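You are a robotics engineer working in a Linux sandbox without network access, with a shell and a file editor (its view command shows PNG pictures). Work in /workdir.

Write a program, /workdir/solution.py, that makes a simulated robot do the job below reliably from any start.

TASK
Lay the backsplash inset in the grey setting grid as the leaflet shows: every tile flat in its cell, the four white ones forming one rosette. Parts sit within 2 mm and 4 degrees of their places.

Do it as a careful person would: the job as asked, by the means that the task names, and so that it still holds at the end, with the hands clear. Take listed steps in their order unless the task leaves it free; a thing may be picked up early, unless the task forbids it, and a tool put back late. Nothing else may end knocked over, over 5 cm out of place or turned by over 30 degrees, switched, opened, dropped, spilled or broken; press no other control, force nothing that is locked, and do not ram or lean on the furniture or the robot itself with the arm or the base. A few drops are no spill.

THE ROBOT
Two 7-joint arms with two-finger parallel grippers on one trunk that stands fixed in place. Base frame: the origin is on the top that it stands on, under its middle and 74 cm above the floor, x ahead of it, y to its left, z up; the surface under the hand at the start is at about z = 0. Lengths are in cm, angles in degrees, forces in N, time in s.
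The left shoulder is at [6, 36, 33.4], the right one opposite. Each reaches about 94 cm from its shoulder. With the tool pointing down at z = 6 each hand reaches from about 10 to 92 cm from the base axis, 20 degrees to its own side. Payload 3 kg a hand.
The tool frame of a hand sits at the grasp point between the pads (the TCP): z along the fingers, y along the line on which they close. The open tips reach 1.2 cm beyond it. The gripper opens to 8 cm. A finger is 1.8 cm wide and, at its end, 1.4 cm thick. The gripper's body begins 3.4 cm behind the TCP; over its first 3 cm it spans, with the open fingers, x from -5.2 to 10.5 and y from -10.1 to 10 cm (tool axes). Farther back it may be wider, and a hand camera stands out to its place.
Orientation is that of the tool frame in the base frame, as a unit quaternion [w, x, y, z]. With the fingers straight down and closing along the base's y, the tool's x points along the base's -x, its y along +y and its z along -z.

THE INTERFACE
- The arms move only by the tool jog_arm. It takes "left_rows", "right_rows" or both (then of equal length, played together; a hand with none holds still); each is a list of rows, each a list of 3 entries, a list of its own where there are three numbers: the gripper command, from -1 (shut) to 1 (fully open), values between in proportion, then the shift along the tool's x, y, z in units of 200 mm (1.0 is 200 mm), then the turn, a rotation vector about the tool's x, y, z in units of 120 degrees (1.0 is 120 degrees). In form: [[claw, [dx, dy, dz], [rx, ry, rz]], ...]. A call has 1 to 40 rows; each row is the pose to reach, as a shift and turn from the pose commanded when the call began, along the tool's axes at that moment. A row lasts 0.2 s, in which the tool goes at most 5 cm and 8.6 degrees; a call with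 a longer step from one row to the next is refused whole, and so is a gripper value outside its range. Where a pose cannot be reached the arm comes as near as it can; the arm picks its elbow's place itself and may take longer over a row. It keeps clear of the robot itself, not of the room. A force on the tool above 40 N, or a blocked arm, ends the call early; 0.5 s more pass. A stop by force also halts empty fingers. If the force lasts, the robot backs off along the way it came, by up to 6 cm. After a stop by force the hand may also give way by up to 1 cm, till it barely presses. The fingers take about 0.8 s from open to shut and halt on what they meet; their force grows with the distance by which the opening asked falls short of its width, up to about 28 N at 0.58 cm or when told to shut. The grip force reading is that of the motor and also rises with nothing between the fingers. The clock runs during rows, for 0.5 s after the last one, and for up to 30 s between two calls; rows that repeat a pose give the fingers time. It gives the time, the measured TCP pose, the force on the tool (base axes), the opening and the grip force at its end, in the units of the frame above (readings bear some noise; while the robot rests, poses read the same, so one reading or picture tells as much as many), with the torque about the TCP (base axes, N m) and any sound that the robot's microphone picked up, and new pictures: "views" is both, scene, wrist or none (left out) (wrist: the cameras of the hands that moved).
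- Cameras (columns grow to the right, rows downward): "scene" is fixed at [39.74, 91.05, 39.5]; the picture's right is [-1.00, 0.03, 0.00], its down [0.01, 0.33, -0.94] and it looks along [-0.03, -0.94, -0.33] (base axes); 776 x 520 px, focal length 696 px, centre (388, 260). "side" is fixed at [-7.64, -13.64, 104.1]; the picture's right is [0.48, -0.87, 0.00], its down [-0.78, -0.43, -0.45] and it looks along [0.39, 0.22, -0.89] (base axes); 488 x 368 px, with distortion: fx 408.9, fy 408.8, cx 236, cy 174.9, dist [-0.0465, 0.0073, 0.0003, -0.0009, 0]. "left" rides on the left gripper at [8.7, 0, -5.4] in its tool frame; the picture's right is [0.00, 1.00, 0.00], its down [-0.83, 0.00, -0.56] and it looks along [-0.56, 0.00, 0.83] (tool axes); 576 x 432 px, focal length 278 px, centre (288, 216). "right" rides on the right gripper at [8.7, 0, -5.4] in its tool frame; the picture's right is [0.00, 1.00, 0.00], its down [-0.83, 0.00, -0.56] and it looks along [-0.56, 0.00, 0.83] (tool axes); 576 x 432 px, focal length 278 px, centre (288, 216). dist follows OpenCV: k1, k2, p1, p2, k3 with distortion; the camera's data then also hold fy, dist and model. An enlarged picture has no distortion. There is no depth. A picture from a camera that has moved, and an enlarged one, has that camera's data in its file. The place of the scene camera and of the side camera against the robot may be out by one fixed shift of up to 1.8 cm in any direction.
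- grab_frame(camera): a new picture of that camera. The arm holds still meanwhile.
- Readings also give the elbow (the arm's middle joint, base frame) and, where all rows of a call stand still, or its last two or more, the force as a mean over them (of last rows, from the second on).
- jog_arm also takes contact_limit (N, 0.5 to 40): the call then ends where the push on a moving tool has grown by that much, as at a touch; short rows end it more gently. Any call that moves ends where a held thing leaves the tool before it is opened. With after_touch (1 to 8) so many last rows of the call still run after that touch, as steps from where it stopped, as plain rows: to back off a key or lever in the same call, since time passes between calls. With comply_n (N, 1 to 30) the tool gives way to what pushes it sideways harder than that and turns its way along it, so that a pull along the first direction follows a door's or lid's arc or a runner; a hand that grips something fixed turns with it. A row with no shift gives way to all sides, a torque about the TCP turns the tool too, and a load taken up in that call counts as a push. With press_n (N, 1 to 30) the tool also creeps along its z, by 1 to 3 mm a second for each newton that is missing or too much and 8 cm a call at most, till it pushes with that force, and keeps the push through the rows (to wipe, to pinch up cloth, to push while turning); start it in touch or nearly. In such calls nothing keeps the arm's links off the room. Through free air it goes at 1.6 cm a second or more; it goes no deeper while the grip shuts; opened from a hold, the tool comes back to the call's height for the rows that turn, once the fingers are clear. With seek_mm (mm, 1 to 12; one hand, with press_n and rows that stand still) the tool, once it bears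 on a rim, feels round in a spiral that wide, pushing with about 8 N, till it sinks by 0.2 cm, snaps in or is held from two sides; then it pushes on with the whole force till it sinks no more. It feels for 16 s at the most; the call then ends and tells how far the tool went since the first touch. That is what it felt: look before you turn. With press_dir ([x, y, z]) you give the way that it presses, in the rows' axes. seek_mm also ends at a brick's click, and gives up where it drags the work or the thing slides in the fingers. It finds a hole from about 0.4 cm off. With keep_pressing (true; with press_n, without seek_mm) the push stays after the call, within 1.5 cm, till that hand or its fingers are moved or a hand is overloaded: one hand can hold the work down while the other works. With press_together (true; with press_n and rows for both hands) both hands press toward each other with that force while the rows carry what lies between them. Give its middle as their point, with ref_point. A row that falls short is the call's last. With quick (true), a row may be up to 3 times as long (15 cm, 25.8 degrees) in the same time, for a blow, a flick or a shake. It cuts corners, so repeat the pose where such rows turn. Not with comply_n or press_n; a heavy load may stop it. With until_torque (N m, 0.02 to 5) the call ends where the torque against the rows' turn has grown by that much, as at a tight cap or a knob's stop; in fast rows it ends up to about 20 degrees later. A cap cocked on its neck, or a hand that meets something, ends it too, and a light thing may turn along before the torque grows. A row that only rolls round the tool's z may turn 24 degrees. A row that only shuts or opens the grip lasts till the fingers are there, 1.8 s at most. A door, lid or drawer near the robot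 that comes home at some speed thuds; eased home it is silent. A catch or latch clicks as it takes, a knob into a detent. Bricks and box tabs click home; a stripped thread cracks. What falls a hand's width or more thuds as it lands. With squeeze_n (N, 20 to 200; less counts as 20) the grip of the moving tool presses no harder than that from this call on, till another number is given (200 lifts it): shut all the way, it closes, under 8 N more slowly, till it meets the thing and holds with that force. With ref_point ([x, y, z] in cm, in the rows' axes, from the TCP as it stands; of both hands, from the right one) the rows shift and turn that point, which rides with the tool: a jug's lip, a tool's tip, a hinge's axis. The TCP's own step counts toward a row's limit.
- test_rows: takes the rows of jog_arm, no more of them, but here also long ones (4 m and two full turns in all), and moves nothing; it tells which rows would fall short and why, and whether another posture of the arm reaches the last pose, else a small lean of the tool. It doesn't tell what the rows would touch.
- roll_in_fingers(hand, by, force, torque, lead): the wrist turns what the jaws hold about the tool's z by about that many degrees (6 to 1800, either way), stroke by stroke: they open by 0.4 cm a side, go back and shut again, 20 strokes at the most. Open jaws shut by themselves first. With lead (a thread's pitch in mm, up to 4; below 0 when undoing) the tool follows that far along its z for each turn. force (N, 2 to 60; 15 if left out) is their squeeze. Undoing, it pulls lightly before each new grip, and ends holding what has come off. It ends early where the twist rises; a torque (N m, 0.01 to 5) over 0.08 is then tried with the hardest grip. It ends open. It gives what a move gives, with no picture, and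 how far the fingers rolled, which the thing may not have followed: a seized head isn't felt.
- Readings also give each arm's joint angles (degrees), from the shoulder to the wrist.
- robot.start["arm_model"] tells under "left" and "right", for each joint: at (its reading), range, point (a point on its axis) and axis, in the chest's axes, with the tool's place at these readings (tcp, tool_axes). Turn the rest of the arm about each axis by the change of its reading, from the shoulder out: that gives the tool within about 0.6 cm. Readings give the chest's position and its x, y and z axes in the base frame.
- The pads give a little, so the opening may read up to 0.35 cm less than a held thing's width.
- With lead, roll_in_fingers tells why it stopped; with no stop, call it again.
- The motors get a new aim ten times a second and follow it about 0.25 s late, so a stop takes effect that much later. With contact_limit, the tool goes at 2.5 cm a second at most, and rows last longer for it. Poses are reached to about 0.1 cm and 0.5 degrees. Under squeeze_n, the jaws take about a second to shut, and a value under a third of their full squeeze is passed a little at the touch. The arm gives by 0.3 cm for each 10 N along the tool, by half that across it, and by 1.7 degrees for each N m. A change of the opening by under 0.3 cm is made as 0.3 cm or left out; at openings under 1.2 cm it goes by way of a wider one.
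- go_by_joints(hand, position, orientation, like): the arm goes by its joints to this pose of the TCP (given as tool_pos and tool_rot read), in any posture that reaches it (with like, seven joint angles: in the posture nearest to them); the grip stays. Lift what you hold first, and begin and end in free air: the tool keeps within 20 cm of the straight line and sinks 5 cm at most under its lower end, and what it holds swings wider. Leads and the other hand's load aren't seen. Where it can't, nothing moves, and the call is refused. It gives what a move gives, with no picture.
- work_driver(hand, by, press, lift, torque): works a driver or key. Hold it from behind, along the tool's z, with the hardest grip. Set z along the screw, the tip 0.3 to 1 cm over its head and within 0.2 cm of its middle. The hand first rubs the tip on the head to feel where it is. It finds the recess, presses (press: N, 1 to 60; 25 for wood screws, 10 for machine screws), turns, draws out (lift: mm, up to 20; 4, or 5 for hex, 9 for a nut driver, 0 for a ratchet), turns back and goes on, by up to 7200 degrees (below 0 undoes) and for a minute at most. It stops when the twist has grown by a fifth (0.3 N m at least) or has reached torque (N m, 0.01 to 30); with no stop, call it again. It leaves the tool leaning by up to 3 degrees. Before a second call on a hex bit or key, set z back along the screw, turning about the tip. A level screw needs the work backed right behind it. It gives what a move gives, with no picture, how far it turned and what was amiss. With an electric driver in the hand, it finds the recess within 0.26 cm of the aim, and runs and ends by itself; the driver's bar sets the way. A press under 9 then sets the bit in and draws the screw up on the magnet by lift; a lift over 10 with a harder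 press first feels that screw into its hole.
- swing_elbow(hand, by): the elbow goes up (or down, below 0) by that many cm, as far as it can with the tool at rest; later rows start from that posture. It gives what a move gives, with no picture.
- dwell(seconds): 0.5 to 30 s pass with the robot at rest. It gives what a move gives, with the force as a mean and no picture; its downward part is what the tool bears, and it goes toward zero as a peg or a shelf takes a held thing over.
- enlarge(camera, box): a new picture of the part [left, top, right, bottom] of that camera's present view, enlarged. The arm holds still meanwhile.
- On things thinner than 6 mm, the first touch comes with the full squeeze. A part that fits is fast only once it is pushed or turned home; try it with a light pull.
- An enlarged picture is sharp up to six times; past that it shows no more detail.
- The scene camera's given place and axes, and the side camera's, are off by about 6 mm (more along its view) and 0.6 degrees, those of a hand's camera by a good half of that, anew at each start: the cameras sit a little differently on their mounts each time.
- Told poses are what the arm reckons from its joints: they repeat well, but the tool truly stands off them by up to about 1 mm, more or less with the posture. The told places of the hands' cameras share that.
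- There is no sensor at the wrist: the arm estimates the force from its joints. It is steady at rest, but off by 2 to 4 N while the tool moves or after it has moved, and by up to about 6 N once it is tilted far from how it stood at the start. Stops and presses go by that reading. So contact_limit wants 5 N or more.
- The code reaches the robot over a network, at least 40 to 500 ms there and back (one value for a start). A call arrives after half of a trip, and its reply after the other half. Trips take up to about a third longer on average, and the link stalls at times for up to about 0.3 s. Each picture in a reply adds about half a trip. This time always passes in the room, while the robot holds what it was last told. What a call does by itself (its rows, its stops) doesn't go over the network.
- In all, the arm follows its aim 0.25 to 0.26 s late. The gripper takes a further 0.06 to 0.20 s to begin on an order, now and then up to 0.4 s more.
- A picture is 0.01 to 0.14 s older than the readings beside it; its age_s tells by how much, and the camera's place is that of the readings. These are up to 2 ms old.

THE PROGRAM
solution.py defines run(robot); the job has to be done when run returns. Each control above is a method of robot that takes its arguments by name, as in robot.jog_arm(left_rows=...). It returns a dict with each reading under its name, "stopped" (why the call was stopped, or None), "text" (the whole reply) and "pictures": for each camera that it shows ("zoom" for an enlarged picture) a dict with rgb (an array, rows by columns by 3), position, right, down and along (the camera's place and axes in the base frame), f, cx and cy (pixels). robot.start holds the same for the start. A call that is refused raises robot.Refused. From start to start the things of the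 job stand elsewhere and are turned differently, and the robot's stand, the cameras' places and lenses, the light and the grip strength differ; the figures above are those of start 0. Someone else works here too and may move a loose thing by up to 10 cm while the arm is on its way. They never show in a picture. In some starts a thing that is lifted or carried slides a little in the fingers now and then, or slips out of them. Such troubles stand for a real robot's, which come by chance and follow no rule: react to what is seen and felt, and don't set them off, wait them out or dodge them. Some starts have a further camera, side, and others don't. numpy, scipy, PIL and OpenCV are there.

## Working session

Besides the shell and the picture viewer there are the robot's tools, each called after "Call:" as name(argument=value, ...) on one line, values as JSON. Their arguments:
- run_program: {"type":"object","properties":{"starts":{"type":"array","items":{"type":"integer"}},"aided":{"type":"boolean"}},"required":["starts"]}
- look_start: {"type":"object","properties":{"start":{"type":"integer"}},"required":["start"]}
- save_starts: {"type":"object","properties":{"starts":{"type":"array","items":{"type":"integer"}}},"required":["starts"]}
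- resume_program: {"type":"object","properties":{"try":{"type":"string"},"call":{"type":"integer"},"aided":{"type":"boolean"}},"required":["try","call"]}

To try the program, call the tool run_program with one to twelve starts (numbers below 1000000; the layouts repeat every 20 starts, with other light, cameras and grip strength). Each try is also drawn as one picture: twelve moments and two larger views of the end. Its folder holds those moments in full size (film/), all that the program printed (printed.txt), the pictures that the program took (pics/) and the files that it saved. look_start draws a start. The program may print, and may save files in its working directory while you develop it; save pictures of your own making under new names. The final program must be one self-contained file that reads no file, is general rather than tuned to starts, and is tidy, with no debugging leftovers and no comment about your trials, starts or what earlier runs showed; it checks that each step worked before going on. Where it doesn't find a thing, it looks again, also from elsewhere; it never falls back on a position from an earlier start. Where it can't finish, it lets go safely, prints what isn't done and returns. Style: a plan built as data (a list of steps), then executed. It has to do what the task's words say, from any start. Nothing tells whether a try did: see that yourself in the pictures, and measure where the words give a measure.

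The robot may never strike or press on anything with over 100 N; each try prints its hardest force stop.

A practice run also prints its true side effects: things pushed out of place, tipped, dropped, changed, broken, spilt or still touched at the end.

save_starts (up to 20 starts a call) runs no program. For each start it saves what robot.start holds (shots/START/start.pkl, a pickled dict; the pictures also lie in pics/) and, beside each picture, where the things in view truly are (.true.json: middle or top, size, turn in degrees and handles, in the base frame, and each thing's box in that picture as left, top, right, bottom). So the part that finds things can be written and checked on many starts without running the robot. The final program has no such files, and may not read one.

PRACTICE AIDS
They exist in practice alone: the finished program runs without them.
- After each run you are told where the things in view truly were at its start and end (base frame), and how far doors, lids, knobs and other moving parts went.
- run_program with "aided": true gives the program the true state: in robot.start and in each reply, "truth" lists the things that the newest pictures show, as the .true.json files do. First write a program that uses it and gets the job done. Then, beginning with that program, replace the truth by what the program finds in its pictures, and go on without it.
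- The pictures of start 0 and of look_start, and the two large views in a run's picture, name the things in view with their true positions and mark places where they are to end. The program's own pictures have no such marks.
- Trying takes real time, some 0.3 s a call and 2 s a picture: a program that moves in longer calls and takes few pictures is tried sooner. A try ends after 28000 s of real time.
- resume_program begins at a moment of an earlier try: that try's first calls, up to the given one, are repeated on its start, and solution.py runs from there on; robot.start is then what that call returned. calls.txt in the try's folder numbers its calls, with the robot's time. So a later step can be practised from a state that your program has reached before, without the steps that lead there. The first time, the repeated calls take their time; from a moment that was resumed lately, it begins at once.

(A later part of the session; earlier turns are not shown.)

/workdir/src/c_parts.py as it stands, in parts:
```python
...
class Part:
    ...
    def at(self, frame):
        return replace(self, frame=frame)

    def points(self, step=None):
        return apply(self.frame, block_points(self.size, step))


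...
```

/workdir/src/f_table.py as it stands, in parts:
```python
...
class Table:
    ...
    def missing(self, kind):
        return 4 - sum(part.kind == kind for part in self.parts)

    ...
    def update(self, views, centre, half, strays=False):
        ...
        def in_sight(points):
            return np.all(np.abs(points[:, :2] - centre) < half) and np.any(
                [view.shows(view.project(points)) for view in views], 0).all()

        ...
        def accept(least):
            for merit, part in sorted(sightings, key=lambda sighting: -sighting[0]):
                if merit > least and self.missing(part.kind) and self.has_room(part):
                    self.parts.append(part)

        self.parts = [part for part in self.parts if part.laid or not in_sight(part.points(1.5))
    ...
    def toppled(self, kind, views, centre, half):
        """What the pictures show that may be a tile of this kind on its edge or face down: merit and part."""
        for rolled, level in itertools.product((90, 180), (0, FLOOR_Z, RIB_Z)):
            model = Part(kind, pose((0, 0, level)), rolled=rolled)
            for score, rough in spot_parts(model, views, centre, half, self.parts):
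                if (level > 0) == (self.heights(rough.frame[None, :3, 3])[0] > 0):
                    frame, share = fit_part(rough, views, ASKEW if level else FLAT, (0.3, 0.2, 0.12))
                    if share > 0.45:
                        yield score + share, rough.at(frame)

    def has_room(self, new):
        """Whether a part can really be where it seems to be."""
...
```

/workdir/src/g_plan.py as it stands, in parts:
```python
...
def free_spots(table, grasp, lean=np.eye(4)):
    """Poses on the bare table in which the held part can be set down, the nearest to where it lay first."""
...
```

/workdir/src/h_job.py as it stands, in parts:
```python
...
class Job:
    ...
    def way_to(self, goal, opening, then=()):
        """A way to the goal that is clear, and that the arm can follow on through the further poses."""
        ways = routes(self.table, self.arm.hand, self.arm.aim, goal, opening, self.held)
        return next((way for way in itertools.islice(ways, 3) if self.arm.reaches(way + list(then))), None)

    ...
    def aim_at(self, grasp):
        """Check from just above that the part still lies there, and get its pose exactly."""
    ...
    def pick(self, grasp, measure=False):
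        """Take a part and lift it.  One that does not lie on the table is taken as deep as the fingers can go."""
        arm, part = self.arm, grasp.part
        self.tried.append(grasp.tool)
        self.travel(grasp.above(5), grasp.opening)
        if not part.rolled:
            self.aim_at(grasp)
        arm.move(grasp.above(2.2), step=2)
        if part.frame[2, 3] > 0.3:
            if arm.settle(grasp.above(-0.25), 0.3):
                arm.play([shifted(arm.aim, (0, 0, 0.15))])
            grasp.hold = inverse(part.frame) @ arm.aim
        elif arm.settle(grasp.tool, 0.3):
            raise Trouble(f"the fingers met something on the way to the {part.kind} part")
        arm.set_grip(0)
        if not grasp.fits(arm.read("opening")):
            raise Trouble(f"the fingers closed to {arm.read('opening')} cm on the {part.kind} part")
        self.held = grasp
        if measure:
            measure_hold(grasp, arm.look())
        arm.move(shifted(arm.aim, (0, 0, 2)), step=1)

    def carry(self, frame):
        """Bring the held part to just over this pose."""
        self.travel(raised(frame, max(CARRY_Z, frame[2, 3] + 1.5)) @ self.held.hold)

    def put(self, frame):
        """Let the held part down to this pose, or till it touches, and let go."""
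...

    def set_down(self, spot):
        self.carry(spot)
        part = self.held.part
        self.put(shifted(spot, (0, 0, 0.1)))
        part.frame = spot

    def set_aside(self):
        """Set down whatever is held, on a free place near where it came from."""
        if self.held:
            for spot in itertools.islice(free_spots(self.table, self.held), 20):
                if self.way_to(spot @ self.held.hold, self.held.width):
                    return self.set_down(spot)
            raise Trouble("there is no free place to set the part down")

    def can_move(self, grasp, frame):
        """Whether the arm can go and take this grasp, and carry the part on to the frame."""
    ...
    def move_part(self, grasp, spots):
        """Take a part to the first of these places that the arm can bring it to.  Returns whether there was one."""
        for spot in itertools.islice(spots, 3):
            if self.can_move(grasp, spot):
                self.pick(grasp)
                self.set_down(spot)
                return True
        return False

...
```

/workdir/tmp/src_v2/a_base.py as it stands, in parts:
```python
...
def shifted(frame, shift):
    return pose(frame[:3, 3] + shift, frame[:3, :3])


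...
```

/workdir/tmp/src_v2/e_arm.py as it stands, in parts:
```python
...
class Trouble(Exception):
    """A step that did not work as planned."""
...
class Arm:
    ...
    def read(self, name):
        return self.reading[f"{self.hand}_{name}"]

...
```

```bash
cd /workdir && python3 - <<'E'
def sub(f,a,b,n=1):
    s=open(f).read(); assert s.count(a)>=1,(f,a); 
    if n==1: assert s.count(a)==1,(f,a,s.count(a))
    open(f,'w').write(s.replace(a,b))
t='src/f_table.py'
sub(t,'''                    if share > 0.45:
                        yield score + share, rough.at(frame)
''','''                    yield score + share - 0.25, rough.at(frame)
''')
sub(t,'''                if merit > least and self.missing(part.kind) and self.has_room(part):
                    self.parts.append(part)
''','''                if merit > least and self.missing(part.kind) and self.has_room(part) and (
                        not part.astray or in_sight(part.points(1.5))):
                    self.parts.append(part)
''')
j='src/h_job.py'
sub(j,'''    def set_down(self, spot):
        self.carry(spot)
        part = self.held.part
        self.put(shifted(spot, (0, 0, 0.1)))
        part.frame = spot

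    def set_aside(self):
        """Set down whatever is held, on a free place near where it came from."""
        if self.held:
            for spot in itertools.islice(free_spots(self.table, self.held), 20):
                if self.way_to(spot @ self.held.hold, self.held.width):
                    return self.set_down(spot)
            raise Trouble("there is no free place to set the part down")
''','''    def set_down(self, spots):
        """Set the held part down in the first of these poses that the arm can bring it to."""
        grasp = self.held
        spot = next((spot for spot in itertools.islice(spots, 30) if self.way_to(spot @ grasp.hold, grasp.width)), None)
        if spot is None:
            raise Trouble("there is no free place to set the part down")
        self.carry(spot)
        self.put(shifted(spot, (0, 0, 0.1)))
        grasp.part.frame = spot

    def set_aside(self):
        """Set down whatever is held, on a free place near where it came from."""
        if self.held:
            self.set_down(free_spots(self.table, self.held))
''')
sub(j,'''        for spot in itertools.islice(spots, 3):
            if self.can_move(grasp, spot):
                self.pick(grasp)
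                self.set_down(spot)
                return True
''','''        for spot in itertools.islice(spots, 3):
            if self.can_move(grasp, spot):
                self.pick(grasp)
                self.set_down(itertools.chain([spot], spots))
                return True
''')
sub(j,'''        if not part.rolled:
            self.aim_at(grasp)
''','''        self.aim_at(grasp)
''')
E
python3 t_stray.py 021_start0:21:27:30:33:36 020_start0:78 020_start2:94 2>&1 | grep -v 'true ros\|true tri' | head -40; ./build.sh hooks.py
```

```text
021_start0 [21, 22, 23] 4.4s missing {} astray [('yellow', [27.2, -14.9, -0.0], -91, 90)]
   true yellow [ 27.3 -14.9   1.2] yaw -90.0 tilt 90 -> d [-0.057 -0.015 -0.   ] yaw -1 tilt 0 laid False
021_start0 [27, 28, 29] 4.3s missing {} astray [('yellow', [28.9, -12.2, -0.0], 1, 180)]
   true yellow [ 28.9 -12.2   0.5] yaw -179.0 tilt 180 -> d [-0.042 -0.02  -0.001] yaw -0 tilt 0 laid False
021_start0 [30, 31, 32] 3.8s missing {} astray [('yellow', [28.8, -12.2, 0.0], 0, 180), ('red', [37.0, 30.3, -0.0], -1, 90)]
   true yellow [ 28.9 -12.2   0.5] yaw -179.0 tilt 180 -> d [-0.09 -0.04  0.  ] yaw -1 tilt 0 laid False
   true red [37.  30.3  1.2] yaw -90.0 tilt 90 -> d [ 0.023 -0.05  -0.   ] yaw -1 tilt 0 laid False
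021_start0 [33, 34, 35] 4.6s missing {} astray [('red', [56.7, 33.0, 0.0], 75, 180), ('yellow', [28.9, -12.3, 0.0], 1, 180)]
   true yellow [ 28.9 -12.3   0.5] yaw -180.0 tilt 180 -> d [-0.037  0.019  0.   ] yaw 1 tilt 0 laid False
   true red [37.  30.3  1.2] yaw -90.0 tilt 90 -> NOT FOUND
021_start0 [36, 37, 38] 7.6s missing {'rosette': 1} astray [('red', [56.7, 33.0, 0.0], 75, 180), ('yellow', [28.9, -12.2, 0.0], 0, 180)]
   true yellow [ 28.9 -12.3   0.5] yaw -180.0 tilt 180 -> d [-0.01  0.09  0.  ] yaw 0 tilt 0 laid False
   true red [37.  30.3  1.2] yaw -90.0 tilt 90 -> NOT FOUND
020_start0 [78, 79, 80] 4.5s missing {} astray [('blue', [34.8, -11.0, -0.0], -129, 90)]
   true blue [ 34.8 -11.    1.2] yaw 51.0 tilt 90 -> d [-0.007 -0.02  -0.001] yaw 0 tilt 0 laid False
020_start2 [94, 95, 96, 97] 4.6s missing {} astray [('blue', [25.1, -9.9, -0.0], 176, 90)]
   true blue [25.1 -9.9  1.2] yaw -5.0 tilt 90 -> d [ 0.002  0.026 -0.002] yaw 1 tilt 0 laid False
1727 solution.py
```

Call:
run_program(starts=[20,21,22,23,24,25,26,27,28,29,30,36])

```text
start 20: the program ran to its end; ended at 1071 s after 868 calls; force stops 3, the hardest at 40 N; side effects: none; picture: runs/022_start20/film.png
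truly, at the start (base frame, cm): rosette tile middle [13.5, 12.2, 0.5], turned 34.0 degrees; blue border tile middle [21.6, -12.2, 0.5], turned -1.0 degrees; yellow border tile middle [12.0, -11.2, 0.5], turned 27.0 degrees; red corner tile middle [17.2, 38.7, 0.5], turned -95.0 degrees; green pencil trim middle [42.8, 31.3, 0.8], turned -91.0 degrees; rosette tile middle [10.8, 23.6, 0.5], turned -86.0 degrees; blue border tile middle [24.4, -23.9, 0.5], turned -23.0 degrees; yellow border tile middle [14.8, -26.0, 0.5], turned 19.0 degrees; red corner tile middle [20.9, 23.6, 0.5], turned -77.0 degrees; green pencil trim middle [52.5, 23.7, 0.8], turned -67.0 degrees; rosette tile middle [29.6, 22.3, 0.5], turned 157.0 degrees; blue border tile middle [33.3, -18.1, 0.5], turned -1.0 degrees; yellow border tile middle [29.0, -12.0, 0.5], turned 13.0 degrees; red corner tile middle [38.4, 30.1, 0.5], turned -67.0 degrees; green pencil trim middle [40.8, -20.5, 0.8], turned -90.0 degrees; rosette tile middle [22.7, 30.6, 0.5], turned -106.0 degrees
truly, at the end (base frame, cm): rosette tile middle [31.7, 6.4, 2.0], turned 180.0 degrees; blue border tile middle [27.7, 6.4, 2.0], turned -90.0 degrees; yellow border tile middle [27.6, 1.2, 2.0], turned 90.0 degrees; red corner tile middle [40.8, -2.7, 2.0], turned 180.0 degrees; green pencil trim middle [33.4, 12.5, 2.3], turned 0.0 degrees; rosette tile middle [36.8, 1.3, 2.0], turned 0.0 degrees; blue border tile middle [31.6, -2.8, 2.0], turned 0.0 degrees; yellow border tile middle [36.8, -2.8, 2.0], turned 0.0 degrees; red corner tile middle [27.7, 10.3, 2.0], turned -90.0 degrees; green pencil trim middle [25.4, 3.0, 2.3], turned -90.0 degrees; rosette tile middle [36.8, 6.4, 2.0], turned 90.0 degrees; blue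 border tile middle [40.8, 1.2, 2.0], turned 90.0 degrees; yellow border tile middle [40.8, 6.4, 2.0], turned 90.0 degrees; red corner tile middle [27.7, -2.8, 2.0], turned 0.0 degrees; green pencil trim middle [43.0, 4.7, 2.3], turned -90.0 degrees; rosette tile middle [31.6, 1.3, 2.0], turned -90.0 degrees
While trying to lay trim 2: the right arm stopped: stopped in row 2 (right hand): the force on the tool passed its limit at 40 N (the readings are from after the stop); the commanded pose is now the measured one.
While trying to lay trim 2: the right arm stopped: stopped in row 8 (right hand): the force on the tool passed its limit at 40 N (the readings are from after the stop); the commanded pose is now the measured one.
While trying to lay trim 4: the fingers met something on the way to the trim part.
While trying to lay trim 4: the fingers met something on the way to the trim part.
While trying to lay trim 4: the fingers met something on the way to the trim part.
While trying to lay trim 4: the fingers met something on the way to the trim part.
While trying to lay trim 4: the fingers met something on the way to the trim part.
While trying to lay trim 4: the fingers met something on the way to the trim part.
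While trying to lay trim 4: the fingers met something on the way to the trim part.
The inset is laid.

start 21: the program ran to its end; ended at 1008 s after 971 calls; force stops 0; side effects: none; picture: runs/022_start21/film.png
truly, at the start (base frame, cm): rosette tile middle [14.5, 10.9, 0.5], turned 26.0 degrees; blue border tile middle [13.7, -3.8, 0.5], turned -30.0 degrees; yellow border tile middle [24.4, -19.3, 0.5], turned -3.0 degrees; red corner tile middle [21.7, 35.7, 0.5], turned -114.0 degrees; green pencil trim middle [43.1, 29.5, 0.8], turned -86.0 degrees; rosette tile middle [21.2, 28.4, 0.5], turned -59.0 degrees; blue border tile middle [16.2, -19.0, 0.5], turned 4.0 degrees; yellow border tile middle [22.3, -27.2, 0.5], turned -13.0 degrees; red corner tile middle [28.0, 38.0, 0.5], turned -90.0 degrees; green pencil trim middle [48.5, 29.9, 0.8], turned -89.0 degrees; rosette tile middle [32.8, 20.5, 0.5], turned 179.0 degrees; blue border tile middle [21.0, -12.6, 0.5], turned -6.0 degrees; yellow border tile middle [30.3, -14.4, 0.5], turned 18.0 degrees; red corner tile middle [32.0, 38.2, 0.5], turned -95.0 degrees; green pencil trim middle [40.6, -19.8, 0.8], turned -78.0 degrees; rosette tile middle [31.6, 29.5, 0.5], turned -93.0 degrees
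truly, at the end (base frame, cm): rosette tile middle [31.6, 6.4, 2.0], turned -180.0 degrees; blue border tile middle [31.6, -2.7, 2.0], turned 0.0 degrees; yellow border tile middle [31.6, 10.4, 2.0], turned 0.0 degrees; red corner tile middle [27.7, 10.3, 2.0], turned -180.0 degrees; green pencil trim middle [33.4, 12.6, 2.3], turned 0.0 degrees; rosette tile middle [36.8, 1.3, 2.0], turned 0.0 degrees; blue border tile middle [27.7, 6.4, 2.0], turned -90.0 degrees; yellow border tile middle [36.8, -2.7, 2.0], turned 0.0 degrees; red corner tile middle [27.7, -2.7, 2.0], turned 180.0 degrees; green pencil trim middle [35.1, -4.9, 2.3], turned -180.0 degrees; rosette tile middle [31.6, 1.2, 2.0], turned -90.0 degrees; blue border tile middle [36.8, 10.4, 2.0], turned 0.0 degrees; yellow border tile middle [40.7, 6.3, 2.0], turned 90.0 degrees; red corner tile middle [40.7, -2.7, 2.0], turned -91.0 degrees; green pencil trim middle [43.0, 4.7, 2.3], turned -90.0 degrees; rosette tile middle [36.8, 6.4, 2.0], turned 90.0 degrees
While trying to lay blue 1: the blue part is not where it was seen.
While trying to lay blue 4: the right arm fell short of its aim.
While trying to lay trim 1: the right arm stopped: stopped in row 1 (right hand): the held thing left the tool; the commanded pose is now the measured one.
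The inset is laid.

start 22: the program ran to its end; ended at 1302 s after 893 calls; force stops 0; side effects: none; picture: runs/022_start22/film.png
truly, at the start (base frame, cm): rosette tile middle [15.9, 10.6, 0.5], turned -27.0 degrees; blue border tile middle [17.9, -7.3, 0.5], turned 8.0 degrees; yellow border tile middle [22.1, -17.7, 0.5], turned -5.0 degrees; red corner tile middle [16.7, 35.8, 0.5], turned -106.0 degrees; green pencil trim middle [42.6, 28.3, 0.8], turned -91.0 degrees; rosette tile middle [22.7, 21.3, 0.5], turned -65.0 degrees; blue border tile middle [14.5, -20.1, 0.5], turned 35.0 degrees; yellow border tile middle [20.1, -31.6, 0.5], turned -36.0 degrees; red corner tile middle [23.8, 32.5, 0.5], turned -67.0 degrees; green pencil trim middle [54.7, 27.4, 0.8], turned -112.0 degrees; rosette tile middle [31.9, 21.6, 0.5], turned 173.0 degrees; blue border tile middle [33.6, -18.9, 0.5], turned 10.0 degrees; yellow border tile middle [31.8, -13.0, 0.5], turned 20.0 degrees; red corner tile middle [28.3, 32.0, 0.5], turned -80.0 degrees; green pencil trim middle [40.4, -20.2, 0.8], turned -84.0 degrees; rosette tile middle [35.5, 30.6, 0.5], turned -97.0 degrees
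truly, at the end (base frame, cm): rosette tile middle [36.7, 1.2, 2.0], turned 0.0 degrees; blue border tile middle [27.7, 6.3, 2.0], turned -90.0 degrees; yellow border tile middle [27.6, 1.2, 2.0], turned 89.0 degrees; red corner tile middle [40.7, -2.7, 2.0], turned -90.0 degrees; green pencil trim middle [33.3, 12.6, 2.3], turned 0.0 degrees; rosette tile middle [31.7, 6.3, 2.0], turned 180.0 degrees; blue border tile middle [31.7, -2.7, 2.0], turned 0.0 degrees; yellow border tile middle [36.7, -2.7, 2.0], turned 0.0 degrees; red corner tile middle [27.7, -2.7, 2.0], turned -180.0 degrees; green pencil trim middle [25.5, 2.9, 2.3], turned -90.0 degrees; rosette tile middle [36.7, 6.4, 2.0], turned 90.0 degrees; blue border tile middle [40.7, 1.3, 2.0], turned 90.0 degrees; yellow border tile middle [40.8, 6.4, 2.0], turned 90.0 degrees; red corner tile middle [27.7, 10.3, 2.0], turned 180.0 degrees; green pencil trim middle [43.0, 4.7, 2.3], turned -90.0 degrees; rosette tile middle [31.6, 1.2, 2.0], turned -90.0 degrees
While trying to lay red 4: the trim part is not where it was seen.
While trying to lay red 4: the right arm fell short of its aim.
While trying to lay red 4: the right arm stopped: stopped in row 8 (right hand): the held thing left the tool; the commanded pose is now the measured one.
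While trying to lay red 4: the right arm fell short of its aim.
While trying to lay red 4: the trim part is not where it was seen.
While trying to lay red 4: the trim part is not where it was seen.
While trying to lay trim 4: the left arm stopped: stopped in row 6 (left hand): the held thing left the tool; the commanded pose is now the measured one.
The inset is laid.

start 23: the program ran to its end; ended at 1133 s after 1408 calls; force stops 0; side effects: none; picture: runs/022_start23/film.png
truly, at the start (base frame, cm): rosette tile middle [16.3, 10.6, 0.5], turned 28.0 degrees; blue border tile middle [18.0, -9.0, 0.5], turned -2.0 degrees; yellow border tile middle [19.9, -14.1, 0.5], turned -15.0 degrees; red corner tile middle [21.4, 36.8, 0.5], turned -67.0 degrees; green pencil trim middle [43.5, 27.7, 0.8], turned -83.0 degrees; rosette tile middle [23.7, 24.2, 0.5], turned -85.0 degrees; blue border tile middle [25.3, -23.6, 0.5], turned -14.0 degrees; yellow border tile middle [35.2, -36.0, 0.5], turned 2.0 degrees; red corner tile middle [29.8, 35.1, 0.5], turned -88.0 degrees; green pencil trim middle [49.0, 30.0, 0.8], turned -96.0 degrees; rosette tile middle [32.0, 22.2, 0.5], turned -173.0 degrees; blue border tile middle [32.9, -18.4, 0.5], turned -1.0 degrees; yellow border tile middle [32.1, -12.0, 0.5], turned 18.0 degrees; red corner tile middle [24.4, 29.9, 0.5], turned -69.0 degrees; green pencil trim middle [40.5, -21.7, 0.8], turned -85.0 degrees; rosette tile middle [35.3, 30.1, 0.5], turned -95.0 degrees
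truly, at the end (base frame, cm): rosette tile middle [31.6, 6.3, 2.0], turned -180.0 degrees; blue border tile middle [27.7, 6.4, 2.0], turned -90.0 degrees; yellow border tile middle [31.6, 10.3, 2.0], turned 0.0 degrees; red corner tile middle [40.7, -2.7, 2.0], turned 180.0 degrees; green pencil trim middle [43.0, 4.7, 2.3], turned -90.0 degrees; rosette tile middle [31.6, 1.2, 2.0], turned -90.0 degrees; blue border tile middle [31.6, -2.7, 2.0], turned 0.0 degrees; yellow border tile middle [36.8, -2.7, 2.0], turned 0.0 degrees; red corner tile middle [27.7, -2.7, 2.0], turned -90.0 degrees; green pencil trim middle [25.4, 2.9, 2.3], turned -90.0 degrees; rosette tile middle [36.8, 6.4, 2.0], turned 90.0 degrees; blue border tile middle [40.7, 1.3, 2.0], turned 90.0 degrees; yellow border tile middle [27.6, 1.2, 2.0], turned -90.0 degrees; red corner tile middle [27.6, 10.4, 2.0], turned -180.0 degrees; green pencil trim middle [33.3, 12.6, 2.3], turned 0.0 degrees; rosette tile middle [36.8, 1.2, 2.0], turned 0.0 degrees
The inset is laid.

start 24: the program ran to its end; ended at 725 s after 649 calls; force stops 0; side effects: none; picture: runs/022_start24/film.png
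truly, at the start (base frame, cm): rosette tile middle [13.4, 14.6, 0.5], turned -25.0 degrees; blue border tile middle [23.5, -10.8, 0.5], turned -11.0 degrees; yellow border tile middle [14.7, -11.4, 0.5], turned 21.0 degrees; red corner tile middle [17.9, 35.6, 0.5], turned -80.0 degrees; green pencil trim middle [44.4, 31.5, 0.8], turned -89.0 degrees; rosette tile middle [21.0, 26.4, 0.5], turned -82.0 degrees; blue border tile middle [20.7, -22.9, 0.5], turned 13.0 degrees; yellow border tile middle [10.8, -23.8, 0.5], turned 26.0 degrees; red corner tile middle [39.9, 31.4, 0.5], turned -103.0 degrees; green pencil trim middle [54.2, 28.8, 0.8], turned -114.0 degrees; rosette tile middle [31.6, 21.3, 0.5], turned -166.0 degrees; blue border tile middle [22.7, -16.9, 0.5], turned 16.0 degrees; yellow border tile middle [32.6, -11.4, 0.5], turned 3.0 degrees; red corner tile middle [27.6, 37.0, 0.5], turned -92.0 degrees; green pencil trim middle [41.8, -21.0, 0.8], turned -85.0 degrees; rosette tile middle [29.9, 30.7, 0.5], turned -77.0 degrees
truly, at the end (base frame, cm): rosette tile middle [31.6, 1.2, 2.0], turned -90.0 degrees; blue border tile middle [40.7, 1.3, 2.0], turned 91.0 degrees; yellow border tile middle [40.7, 6.4, 2.0], turned 90.0 degrees; red corner tile middle [17.9, 35.6, 0.5], turned -80.0 degrees; green pencil trim middle [44.3, 31.5, 0.8], turned -89.0 degrees; rosette tile middle [36.8, 1.2, 2.0], turned 0.0 degrees; blue border tile middle [27.7, 6.4, 2.0], turned 90.0 degrees; yellow border tile middle [15.1, -21.1, 0.5], turned 44.0 degrees; red corner tile middle [39.9, 31.4, 0.5], turned -103.0 degrees; green pencil trim middle [54.2, 28.8, 0.8], turned -114.0 degrees; rosette tile middle [36.8, 6.4, 2.0], turned 90.0 degrees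; blue border tile middle [36.8, 10.3, 2.0], turned 0.0 degrees; yellow border tile middle [27.7, 1.2, 2.0], turned -90.0 degrees; red corner tile middle [27.6, 37.0, 0.5], turned -92.0 degrees; green pencil trim middle [41.8, -21.0, 0.8], turned -85.0 degrees; rosette tile middle [31.6, 6.4, 2.0], turned -180.0 degrees
While trying to lay yellow 4: the left arm fell short of its aim.
While trying to lay yellow 4: the left arm fell short of its aim.
While trying to lay yellow 4: the left arm fell short of its aim.
While trying to lay yellow 4: the left arm fell short of its aim.
While trying to lay yellow 4: the left arm fell short of its aim.
While trying to lay yellow 4: the left arm fell short of its aim.
While trying to lay yellow 4: the left arm fell short of its aim.
While trying to lay yellow 4: the left arm fell short of its aim.
While trying to lay yellow 4: the left arm fell short of its aim.
While trying to lay yellow 4: the left arm fell short of its aim.
While trying to lay yellow 4: the left arm fell short of its aim.
While trying to lay yellow 4: the left arm fell short of its aim.
While trying to lay yellow 4: the left arm fell short of its aim.
While trying to lay yellow 4: the left arm fell short of its aim.
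Not done: lay yellow 4, lay red 1, lay red 2, lay red 3, lay red 4, lay trim 1, lay trim 2, lay trim 3, lay trim 4, look the inset over

start 25: the program ran to its end; ended at 1798 s after 1717 calls; force stops 0; side effects: none; picture: runs/022_start25/film.png
truly, at the start (base frame, cm): rosette tile middle [16.5, 21.6, 0.5], turned 22.0 degrees; blue border tile middle [20.7, -12.3, 0.5], turned -19.0 degrees; yellow border tile middle [22.6, -19.4, 0.5], turned -7.0 degrees; red corner tile middle [18.6, 35.5, 0.5], turned -96.0 degrees; green pencil trim middle [42.9, 27.8, 0.8], turned -95.0 degrees; rosette tile middle [22.9, 29.2, 0.5], turned -106.0 degrees; blue border tile middle [15.6, -24.0, 0.5], turned 12.0 degrees; yellow border tile middle [20.3, -31.7, 0.5], turned 31.0 degrees; red corner tile middle [27.3, 35.2, 0.5], turned -101.0 degrees; green pencil trim middle [48.0, 28.8, 0.8], turned -90.0 degrees; rosette tile middle [32.5, 22.1, 0.5], turned 166.0 degrees; blue border tile middle [32.0, -17.4, 0.5], turned -3.0 degrees; yellow border tile middle [32.5, -12.6, 0.5], turned -5.0 degrees; red corner tile middle [32.5, 35.9, 0.5], turned -90.0 degrees; green pencil trim middle [39.4, -19.8, 0.8], turned -84.0 degrees; rosette tile middle [30.8, 29.8, 0.5], turned -90.0 degrees
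truly, at the end (base frame, cm): rosette tile middle [36.8, 6.3, 2.0], turned 90.0 degrees; blue border tile middle [36.8, 10.3, 2.0], turned 0.0 degrees; yellow border tile middle [31.7, 10.3, 2.0], turned 0.0 degrees; red corner tile middle [40.7, -2.7, 2.0], turned -90.0 degrees; green pencil trim middle [25.5, 2.9, 2.3], turned -90.0 degrees; rosette tile middle [36.8, 1.3, 2.0], turned 0.0 degrees; blue border tile middle [31.6, -2.8, 2.0], turned 0.0 degrees; yellow border tile middle [27.7, 1.2, 2.0], turned 90.0 degrees; red corner tile middle [27.7, 10.4, 2.0], turned -180.0 degrees; green pencil trim middle [35.1, -5.0, 2.3], turned -180.0 degrees; rosette tile middle [31.6, 6.4, 2.0], turned -180.0 degrees; blue border tile middle [40.7, 1.3, 2.0], turned 90.0 degrees; yellow border tile middle [40.7, 6.4, 2.0], turned 90.0 degrees; red corner tile middle [27.6, -2.7, 2.0], turned -90.0 degrees; green pencil trim middle [43.0, 4.7, 2.3], turned -90.0 degrees; rosette tile middle [31.6, 1.2, 2.0], turned -90.0 degrees
While trying to lay red 4: the right arm fell short of its aim.
While trying to lay trim 1: the trim part does not lie flat in its cell.
While trying to lay trim 1: the trim part does not lie flat in its cell.
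The inset is laid.

start 26: the program ran to its end; ended at 696 s after 435 calls; force stops 0; side effects: none; picture: runs/022_start26/film.png
truly, at the start (base frame, cm): rosette tile middle [16.9, 19.3, 0.5], turned 6.0 degrees; blue border tile middle [19.7, -11.0, 0.5], turned 32.0 degrees; yellow border tile middle [17.1, -19.5, 0.5], turned 8.0 degrees; red corner tile middle [19.8, 37.2, 0.5], turned -97.0 degrees; green pencil trim middle [43.6, 26.3, 0.8], turned -83.0 degrees; rosette tile middle [17.6, 30.5, 0.5], turned -73.0 degrees; blue border tile middle [10.0, -16.8, 0.5], turned -23.0 degrees; yellow border tile middle [18.0, -29.8, 0.5], turned -21.0 degrees; red corner tile middle [28.1, 36.6, 0.5], turned -88.0 degrees; green pencil trim middle [48.5, 25.2, 0.8], turned -90.0 degrees; rosette tile middle [25.8, 22.0, 0.5], turned -164.0 degrees; blue border tile middle [30.6, -17.3, 0.5], turned -14.0 degrees; yellow border tile middle [27.2, -12.5, 0.5], turned -1.0 degrees; red corner tile middle [36.1, 38.3, 0.5], turned -71.0 degrees; green pencil trim middle [39.5, -19.5, 0.8], turned -98.0 degrees; rosette tile middle [31.0, 30.8, 0.5], turned -105.0 degrees
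truly, at the end (base frame, cm): rosette tile middle [31.7, 1.3, 2.0], turned -90.0 degrees; blue border tile middle [19.7, -11.0, 0.5], turned 32.0 degrees; yellow border tile middle [17.1, -19.5, 0.5], turned 8.0 degrees; red corner tile middle [19.8, 37.2, 0.5], turned -97.0 degrees; green pencil trim middle [43.5, 26.4, 0.8], turned -83.0 degrees; rosette tile middle [17.6, 30.5, 0.5], turned -73.0 degrees; blue border tile middle [10.0, -16.8, 0.5], turned -23.0 degrees; yellow border tile middle [18.0, -29.8, 0.5], turned -21.0 degrees; red corner tile middle [28.1, 36.6, 0.5], turned -88.0 degrees; green pencil trim middle [48.5, 25.2, 0.8], turned -90.0 degrees; rosette tile middle [36.8, 6.4, 2.0], turned 90.0 degrees; blue border tile middle [30.6, -17.3, 0.5], turned -14.0 degrees; yellow border tile middle [27.0, -13.4, 0.5], turned -17.0 degrees; red corner tile middle [36.1, 38.3, 0.5], turned -71.0 degrees; green pencil trim middle [36.9, -12.1, 0.7], turned -2.0 degrees; rosette tile middle [31.6, 6.4, 2.0], turned 180.0 degrees
While trying to lay rosette 4: the trim part is not where it was seen.
While trying to lay rosette 4: the right arm fell short of its aim.
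While trying to lay rosette 4: the right arm stopped: stopped in row 15 (right hand): the held thing left the tool; the commanded pose is now the measured one.
While trying to lay rosette 4: the rosette part is not where it was seen.
While trying to lay rosette 4: the fingers closed to 1.55 cm on the trim part.
While trying to lay rosette 4: the fingers closed to 1.55 cm on the trim part.
While trying to lay rosette 4: the fingers closed to 1.55 cm on the trim part.
While trying to lay rosette 4: the fingers closed to 1.52 cm on the trim part.
While trying to lay rosette 4: the right arm fell short of its aim.
While trying to lay rosette 4: the fingers closed to 1.52 cm on the trim part.
While trying to lay rosette 4: the fingers closed to 1.55 cm on the trim part.
While trying to lay rosette 4: the fingers closed to 1.55 cm on the trim part.
While trying to lay rosette 4: the fingers closed to 1.55 cm on the trim part.
While trying to lay rosette 4: the fingers closed to 1.55 cm on the trim part.
While trying to lay rosette 4: the fingers closed to 1.55 cm on the trim part.
While trying to lay rosette 4: the fingers closed to 1.55 cm on the trim part.
Not done: lay rosette 4, lay blue 1, lay blue 2, lay blue 3, lay blue 4, lay yellow 1, lay yellow 2, lay yellow 3, lay yellow 4, lay red 1, lay red 2, lay red 3, lay red 4, lay trim 1, lay trim 2, lay trim 3, lay trim 4, look the inset over

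start 27: the program ran to its end; ended at 1138 s after 828 calls; force stops 0; side effects: none; picture: runs/022_start27/film.png
truly, at the start (base frame, cm): rosette tile middle [19.7, 19.6, 0.5], turned 9.0 degrees; blue border tile middle [17.9, -9.5, 0.5], turned 27.0 degrees; yellow border tile middle [25.6, -13.9, 0.5], turned -8.0 degrees; red corner tile middle [17.6, 36.6, 0.5], turned -63.0 degrees; green pencil trim middle [43.3, 28.6, 0.8], turned -90.0 degrees; rosette tile middle [21.1, 28.9, 0.5], turned -75.0 degrees; blue border tile middle [23.0, -21.2, 0.5], turned 21.0 degrees; yellow border tile middle [37.0, -35.0, 0.5], turned 8.0 degrees; red corner tile middle [22.1, 37.5, 0.5], turned -91.0 degrees; green pencil trim middle [48.0, 28.8, 0.8], turned -90.0 degrees; rosette tile middle [30.4, 22.0, 0.5], turned -166.0 degrees; blue border tile middle [34.5, -17.7, 0.5], turned -21.0 degrees; yellow border tile middle [34.3, -13.0, 0.5], turned 1.0 degrees; red corner tile middle [27.4, 33.8, 0.5], turned -90.0 degrees; green pencil trim middle [41.4, -22.3, 0.8], turned -88.0 degrees; rosette tile middle [37.3, 30.0, 0.5], turned -113.0 degrees
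truly, at the end (base frame, cm): rosette tile middle [36.8, 6.4, 2.0], turned 90.0 degrees; blue border tile middle [27.6, 6.4, 2.0], turned -90.0 degrees; yellow border tile middle [31.6, 10.3, 2.0], turned 0.0 degrees; red corner tile middle [17.6, 36.3, 0.5], turned -66.0 degrees; green pencil trim middle [43.3, 28.6, 0.8], turned -90.0 degrees; rosette tile middle [36.8, 1.3, 2.0], turned 0.0 degrees; blue border tile middle [31.6, -2.7, 2.0], turned 0.0 degrees; yellow border tile middle [36.7, -2.7, 2.0], turned 1.0 degrees; red corner tile middle [27.7, -2.7, 2.0], turned 180.0 degrees; green pencil trim middle [48.0, 28.8, 0.8], turned -90.0 degrees; rosette tile middle [31.6, 6.4, 2.0], turned 180.0 degrees; blue border tile middle [40.7, 1.2, 2.0], turned 90.0 degrees; yellow border tile middle [27.7, 1.2, 2.0], turned 90.0 degrees; red corner tile middle [27.7, 10.3, 2.0], turned -180.0 degrees; green pencil trim middle [25.0, 32.9, 0.7], turned -168.0 degrees; rosette tile middle [31.6, 1.3, 2.0], turned -90.0 degrees
While trying to lay rosette 1: the right arm stopped: stopped in row 7 (right hand): the held thing left the tool; the commanded pose is now the measured one.
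While trying to lay blue 3: the fingers met something on the way to the blue part.
While trying to lay red 4: the right arm fell short of its aim.
While trying to lay red 4: the right arm fell short of its aim.
While trying to lay red 4: the trim part is not where it was seen.
While trying to lay red 4: the right arm stopped: stopped in row 21 (right hand): the held thing left the tool; the commanded pose is now the measured one.
While trying to lay red 4: the fingers closed to 1.54 cm on the trim part.
While trying to lay red 4: the fingers closed to 1.54 cm on the trim part.
While trying to lay red 4: the fingers closed to 1.54 cm on the trim part.
While trying to lay red 4: the fingers closed to 1.54 cm on the trim part.
While trying to lay red 4: the fingers closed to 1.54 cm on the trim part.
While trying to lay red 4: the fingers closed to 1.54 cm on the trim part.
While trying to lay red 4: the fingers closed to 1.54 cm on the trim part.
While trying to lay red 4: the fingers closed to 1.54 cm on the trim part.
While trying to lay red 4: the fingers closed to 1.54 cm on the trim part.
While trying to lay red 4: the fingers closed to 1.54 cm on the trim part.
Not done: lay red 4, lay trim 1, lay trim 2, lay trim 3, lay trim 4, look the inset over

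start 28: the program ran to its end; ended at 818 s after 498 calls; force stops 0; side effects: none; picture: runs/022_start28/film.png
truly, at the start (base frame, cm): rosette tile middle [18.3, 22.1, 0.5], turned 33.0 degrees; blue border tile middle [14.2, 0.3, 0.5], turned 37.0 degrees; yellow border tile middle [13.8, -11.7, 0.5], turned -31.0 degrees; red corner tile middle [21.9, 37.3, 0.5], turned -106.0 degrees; green pencil trim middle [43.5, 29.5, 0.8], turned -92.0 degrees; rosette tile middle [17.1, 30.4, 0.5], turned -91.0 degrees; blue border tile middle [21.7, -23.9, 0.5], turned 15.0 degrees; yellow border tile middle [10.0, -17.6, 0.5], turned 0.0 degrees; red corner tile middle [36.1, 30.5, 0.5], turned -82.0 degrees; green pencil trim middle [47.6, 28.4, 0.8], turned -90.0 degrees; rosette tile middle [30.2, 21.2, 0.5], turned 169.0 degrees; blue border tile middle [32.3, -18.3, 0.5], turned 0.0 degrees; yellow border tile middle [32.7, -13.3, 0.5], turned -6.0 degrees; red corner tile middle [30.8, 37.2, 0.5], turned -60.0 degrees; green pencil trim middle [40.6, -20.9, 0.8], turned -103.0 degrees; rosette tile middle [26.4, 30.2, 0.5], turned -86.0 degrees
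truly, at the end (base frame, cm): rosette tile middle [31.6, 1.3, 2.0], turned -90.0 degrees; blue border tile middle [14.2, 0.3, 0.5], turned 37.0 degrees; yellow border tile middle [13.8, -11.7, 0.5], turned -31.0 degrees; red corner tile middle [21.9, 37.3, 0.5], turned -106.0 degrees; green pencil trim middle [43.5, 29.5, 0.8], turned -92.0 degrees; rosette tile middle [17.1, 30.4, 0.5], turned -91.0 degrees; blue border tile middle [21.7, -23.9, 0.5], turned 15.0 degrees; yellow border tile middle [10.0, -17.6, 0.5], turned 0.0 degrees; red corner tile middle [36.1, 30.5, 0.5], turned -82.0 degrees; green pencil trim middle [47.6, 28.4, 0.8], turned -90.0 degrees; rosette tile middle [36.8, 6.4, 2.0], turned 91.0 degrees; blue border tile middle [32.3, -18.3, 0.5], turned 0.0 degrees; yellow border tile middle [32.7, -13.3, 0.5], turned -6.0 degrees; red corner tile middle [30.8, 37.2, 0.5], turned -60.0 degrees; green pencil trim middle [33.6, -2.7, 2.7], turned -162.0 degrees; rosette tile middle [31.6, 6.3, 2.0], turned -180.0 degrees
While trying to lay rosette 4: the right arm fell short of its aim.
While trying to lay rosette 4: the right arm fell short of its aim.
While trying to lay rosette 4: the right arm fell short of its aim.
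While trying to lay rosette 4: the right arm fell short of its aim.
While trying to lay rosette 4: the trim part is not where it was seen.
While trying to lay rosette 4: the right arm fell short of its aim.
While trying to lay rosette 4: the right arm fell short of its aim.
While trying to lay rosette 4: the right arm fell short of its aim.
While trying to lay rosette 4: the trim part is not where it was seen.
While trying to lay rosette 4: the right arm fell short of its aim.
While trying to lay rosette 4: the right arm stopped: stopped in row 15 (right hand): the held thing left the tool; the commanded pose is now the measured one.
Not done: lay rosette 4, lay blue 1, lay blue 2, lay blue 3, lay blue 4, lay yellow 1, lay yellow 2, lay yellow 3, lay yellow 4, lay red 1, lay red 2, lay red 3, lay red 4, lay trim 1, lay trim 2, lay trim 3, lay trim 4, look the inset over

start 29: the program ran to its end; ended at 512 s after 383 calls; force stops 0; side effects: none; picture: runs/022_start29/film.png
truly, at the start (base frame, cm): rosette tile middle [16.3, 19.9, 0.5], turned -10.0 degrees; blue border tile middle [15.6, -4.9, 0.5], turned 4.0 degrees; yellow border tile middle [17.9, -15.8, 0.5], turned 32.0 degrees; red corner tile middle [16.8, 37.0, 0.5], turned -67.0 degrees; green pencil trim middle [43.9, 30.5, 0.8], turned -92.0 degrees; rosette tile middle [22.7, 30.1, 0.5], turned -67.0 degrees; blue border tile middle [13.2, -23.1, 0.5], turned 0.0 degrees; yellow border tile middle [24.5, -31.9, 0.5], turned 20.0 degrees; red corner tile middle [26.9, 37.5, 0.5], turned -90.0 degrees; green pencil trim middle [47.9, 26.5, 0.8], turned -93.0 degrees; rosette tile middle [27.2, 21.3, 0.5], turned 170.0 degrees; blue border tile middle [28.2, -19.8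, 0.5], turned 1.0 degrees; yellow border tile middle [27.3, -11.9, 0.5], turned -4.0 degrees; red corner tile middle [22.4, 36.4, 0.5], turned -64.0 degrees; green pencil trim middle [41.9, -19.1, 0.8], turned -93.0 degrees; rosette tile middle [32.6, 30.9, 0.5], turned -89.0 degrees
truly, at the end (base frame, cm): rosette tile middle [31.6, 1.3, 2.0], turned -90.0 degrees; blue border tile middle [27.7, 6.4, 2.0], turned 90.0 degrees; yellow border tile middle [17.9, -15.8, 0.5], turned 32.0 degrees; red corner tile middle [16.8, 37.0, 0.5], turned -67.0 degrees; green pencil trim middle [43.9, 30.5, 0.8], turned -92.0 degrees; rosette tile middle [36.8, 1.3, 2.0], turned 1.0 degrees; blue border tile middle [17.0, -21.1, 0.5], turned 0.0 degrees; yellow border tile middle [24.5, -31.9, 0.5], turned 20.0 degrees; red corner tile middle [26.9, 37.5, 0.5], turned -90.0 degrees; green pencil trim middle [47.9, 26.5, 0.8], turned -93.0 degrees; rosette tile middle [36.7, 6.4, 2.0], turned 90.0 degrees; blue border tile middle [36.8, 10.3, 2.0], turned 0.0 degrees; yellow border tile middle [27.3, -11.9, 0.5], turned -4.0 degrees; red corner tile middle [22.4, 36.4, 0.5], turned -64.0 degrees; green pencil trim middle [41.9, -19.1, 0.8], turned -93.0 degrees; rosette tile middle [31.6, 6.4, 2.0], turned -179.0 degrees
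While trying to lay rosette 2: the right arm stopped: stopped in row 2 (right hand): the held thing left the tool; the commanded pose is now the measured one.
While trying to lay blue 1: the right arm stopped: stopped in row 25 (right hand): the held thing left the tool; the commanded pose is now the measured one.
While trying to lay blue 4: the left arm fell short of its aim.
While trying to lay blue 4: the left arm fell short of its aim.
While trying to lay blue 4: the left arm fell short of its aim.
While trying to lay blue 4: the left arm fell short of its aim.
While trying to lay blue 4: the left arm fell short of its aim.
While trying to lay blue 4: the left arm fell short of its aim.
While trying to lay blue 4: the left arm fell short of its aim.
While trying to lay blue 4: the left arm fell short of its aim.
While trying to lay blue 4: the left arm fell short of its aim.
While trying to lay blue 4: the left arm fell short of its aim.
While trying to lay blue 4: the left arm fell short of its aim.
While trying to lay blue 4: the left arm fell short of its aim.
While trying to lay blue 4: the left arm fell short of its aim.
While trying to lay blue 4: the left arm fell short of its aim.
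Not done: lay blue 4, lay yellow 1, lay yellow 2, lay yellow 3, lay yellow 4, lay red 1, lay red 2, lay red 3, lay red 4, lay trim 1, lay trim 2, lay trim 3, lay trim 4, look the inset over

start 30: the program ran to its end; ended at 998 s after 692 calls; force stops 0; side effects: none; picture: runs/022_start30/film.png
truly, at the start (base frame, cm): rosette tile middle [12.1, 12.9, 0.5], turned -9.0 degrees; blue border tile middle [24.5, -12.0, 0.5], turned 14.0 degrees; yellow border tile middle [16.1, -5.7, 0.5], turned 8.0 degrees; red corner tile middle [17.2, 37.9, 0.5], turned -100.0 degrees; green pencil trim middle [42.4, 30.3, 0.8], turned -91.0 degrees; rosette tile middle [19.3, 30.4, 0.5], turned -107.0 degrees; blue border tile middle [19.2, -19.4, 0.5], turned 6.0 degrees; yellow border tile middle [19.6, -24.7, 0.5], turned 25.0 degrees; red corner tile middle [27.7, 35.1, 0.5], turned -93.0 degrees; green pencil trim middle [47.6, 27.1, 0.8], turned -85.0 degrees; rosette tile middle [24.5, 22.0, 0.5], turned 158.0 degrees; blue border tile middle [30.9, -17.0, 0.5], turned 4.0 degrees; yellow border tile middle [33.5, -12.4, 0.5], turned 6.0 degrees; red corner tile middle [37.9, 38.2, 0.5], turned -106.0 degrees; green pencil trim middle [41.4, -25.0, 0.8], turned -93.0 degrees; rosette tile middle [34.0, 30.1, 0.5], turned -121.0 degrees
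truly, at the end (base frame, cm): rosette tile middle [31.6, 1.2, 2.0], turned -90.0 degrees; blue border tile middle [36.8, 10.3, 2.0], turned 0.0 degrees; yellow border tile middle [36.8, -2.7, 2.0], turned 0.0 degrees; red corner tile middle [40.7, -2.7, 2.0], turned 180.0 degrees; green pencil trim middle [33.4, 12.6, 2.3], turned 0.0 degrees; rosette tile middle [36.7, 1.3, 2.0], turned -1.0 degrees; blue border tile middle [27.7, 6.4, 2.0], turned -90.0 degrees; yellow border tile middle [40.7, 6.4, 2.0], turned 90.0 degrees; red corner tile middle [27.6, -2.7, 2.0], turned -90.0 degrees; green pencil trim middle [25.4, 3.0, 2.3], turned -90.0 degrees; rosette tile middle [36.8, 6.4, 2.0], turned 90.0 degrees; blue border tile middle [40.8, 1.2, 2.0], turned 90.0 degrees; yellow border tile middle [31.6, 10.3, 2.0], turned 0.0 degrees; red corner tile middle [40.7, 10.3, 2.0], turned -180.0 degrees; green pencil trim middle [43.0, 4.7, 2.3], turned -90.0 degrees; rosette tile middle [31.6, 6.4, 2.0], turned 180.0 degrees
While trying to lay yellow 1: the fingers closed to 0.0 cm on the yellow part.
While trying to lay yellow 2: the left arm stopped: stopped in row 2 (left hand): the held thing left the tool; the commanded pose is now the measured one.
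While trying to lay trim 2: the trim part does not lie flat in its cell.
While trying to lay trim 2: the trim part does not lie flat in its cell.
While trying to lay trim 2: the trim part does not lie flat in its cell.
While trying to lay trim 4: the trim part is not where it was seen.
The inset is laid.

start 36: the program ran to its end; ended at 1283 s after 870 calls; force stops 0; side effects: none; picture: runs/022_start36/film.png
truly, at the start (base frame, cm): rosette tile middle [18.8, 19.1, 0.5], turned 18.0 degrees; blue border tile middle [14.3, -0.3, 0.5], turned -29.0 degrees; yellow border tile middle [25.6, -12.0, 0.5], turned -14.0 degrees; red corner tile middle [9.4, 24.8, 0.5], turned -56.0 degrees; green pencil trim middle [42.6, 29.4, 0.8], turned -89.0 degrees; rosette tile middle [17.4, 30.6, 0.5], turned -77.0 degrees; blue border tile middle [23.9, -21.2, 0.5], turned 26.0 degrees; yellow border tile middle [17.0, -25.9, 0.5], turned -38.0 degrees; red corner tile middle [35.6, 32.3, 0.5], turned -83.0 degrees; green pencil trim middle [47.6, 26.7, 0.8], turned -90.0 degrees; rosette tile middle [31.0, 22.9, 0.5], turned 174.0 degrees; blue border tile middle [32.9, -18.3, 0.5], turned 2.0 degrees; yellow border tile middle [32.6, -12.1, 0.5], turned -14.0 degrees; red corner tile middle [27.1, 38.2, 0.5], turned -108.0 degrees; green pencil trim middle [40.3, -22.3, 0.8], turned -80.0 degrees; rosette tile middle [26.0, 29.9, 0.5], turned -77.0 degrees
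truly, at the end (base frame, cm): rosette tile middle [31.7, 1.2, 2.0], turned -90.0 degrees; blue border tile middle [27.6, 6.4, 2.0], turned -90.0 degrees; yellow border tile middle [31.6, 10.3, 2.0], turned 0.0 degrees; red corner tile middle [14.7, 29.3, 0.5], turned -17.0 degrees; green pencil trim middle [42.7, 27.4, 0.8], turned -90.0 degrees; rosette tile middle [36.7, 1.2, 2.0], turned 0.0 degrees; blue border tile middle [36.8, 10.4, 2.0], turned 0.0 degrees; yellow border tile middle [36.8, -2.8, 2.0], turned 0.0 degrees; red corner tile middle [27.7, 10.3, 2.0], turned -90.0 degrees; green pencil trim middle [47.6, 26.7, 0.8], turned -90.0 degrees; rosette tile middle [36.8, 6.4, 2.0], turned 90.0 degrees; blue border tile middle [40.7, 1.3, 2.0], turned 90.0 degrees; yellow border tile middle [27.7, 1.2, 2.0], turned -90.0 degrees; red corner tile middle [27.7, -2.7, 2.0], turned -179.0 degrees; green pencil trim middle [40.3, -22.3, 0.8], turned -79.0 degrees; rosette tile middle [31.6, 6.3, 2.0], turned -180.0 degrees
While trying to lay rosette 4: the right arm fell short of its aim.
While trying to lay rosette 4: the right arm fell short of its aim.
While trying to lay rosette 4: the right arm fell short of its aim.
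While trying to lay red 4: the trim part is not where it was seen.
While trying to lay red 4: the right arm fell short of its aim.
While trying to lay red 4: the right arm stopped: stopped in row 13 (right hand): the held thing left the tool; the commanded pose is now the measured one.
While trying to lay red 4: the fingers closed to 1.5 cm on the trim part.
While trying to lay red 4: the fingers closed to 1.61 cm on the trim part.
While trying to lay red 4: the fingers closed to 1.54 cm on the trim part.
While trying to lay red 4: the fingers closed to 1.52 cm on the trim part.
While trying to lay red 4: the fingers closed to 1.61 cm on the trim part.
While trying to lay red 4: the fingers closed to 1.52 cm on the trim part.
While trying to lay red 4: the fingers closed to 1.54 cm on the trim part.
While trying to lay red 4: the fingers closed to 1.56 cm on the trim part.
While trying to lay red 4: the fingers closed to 1.52 cm on the trim part.
While trying to lay red 4: the fingers closed to 1.54 cm on the trim part.
While trying to lay red 4: the fingers closed to 1.58 cm on the trim part.
While trying to lay red 4: the fingers closed to 1.52 cm on the trim part.
Not done: lay red 4, lay trim 1, lay trim 2, lay trim 3, lay trim 4, look the inset over
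```

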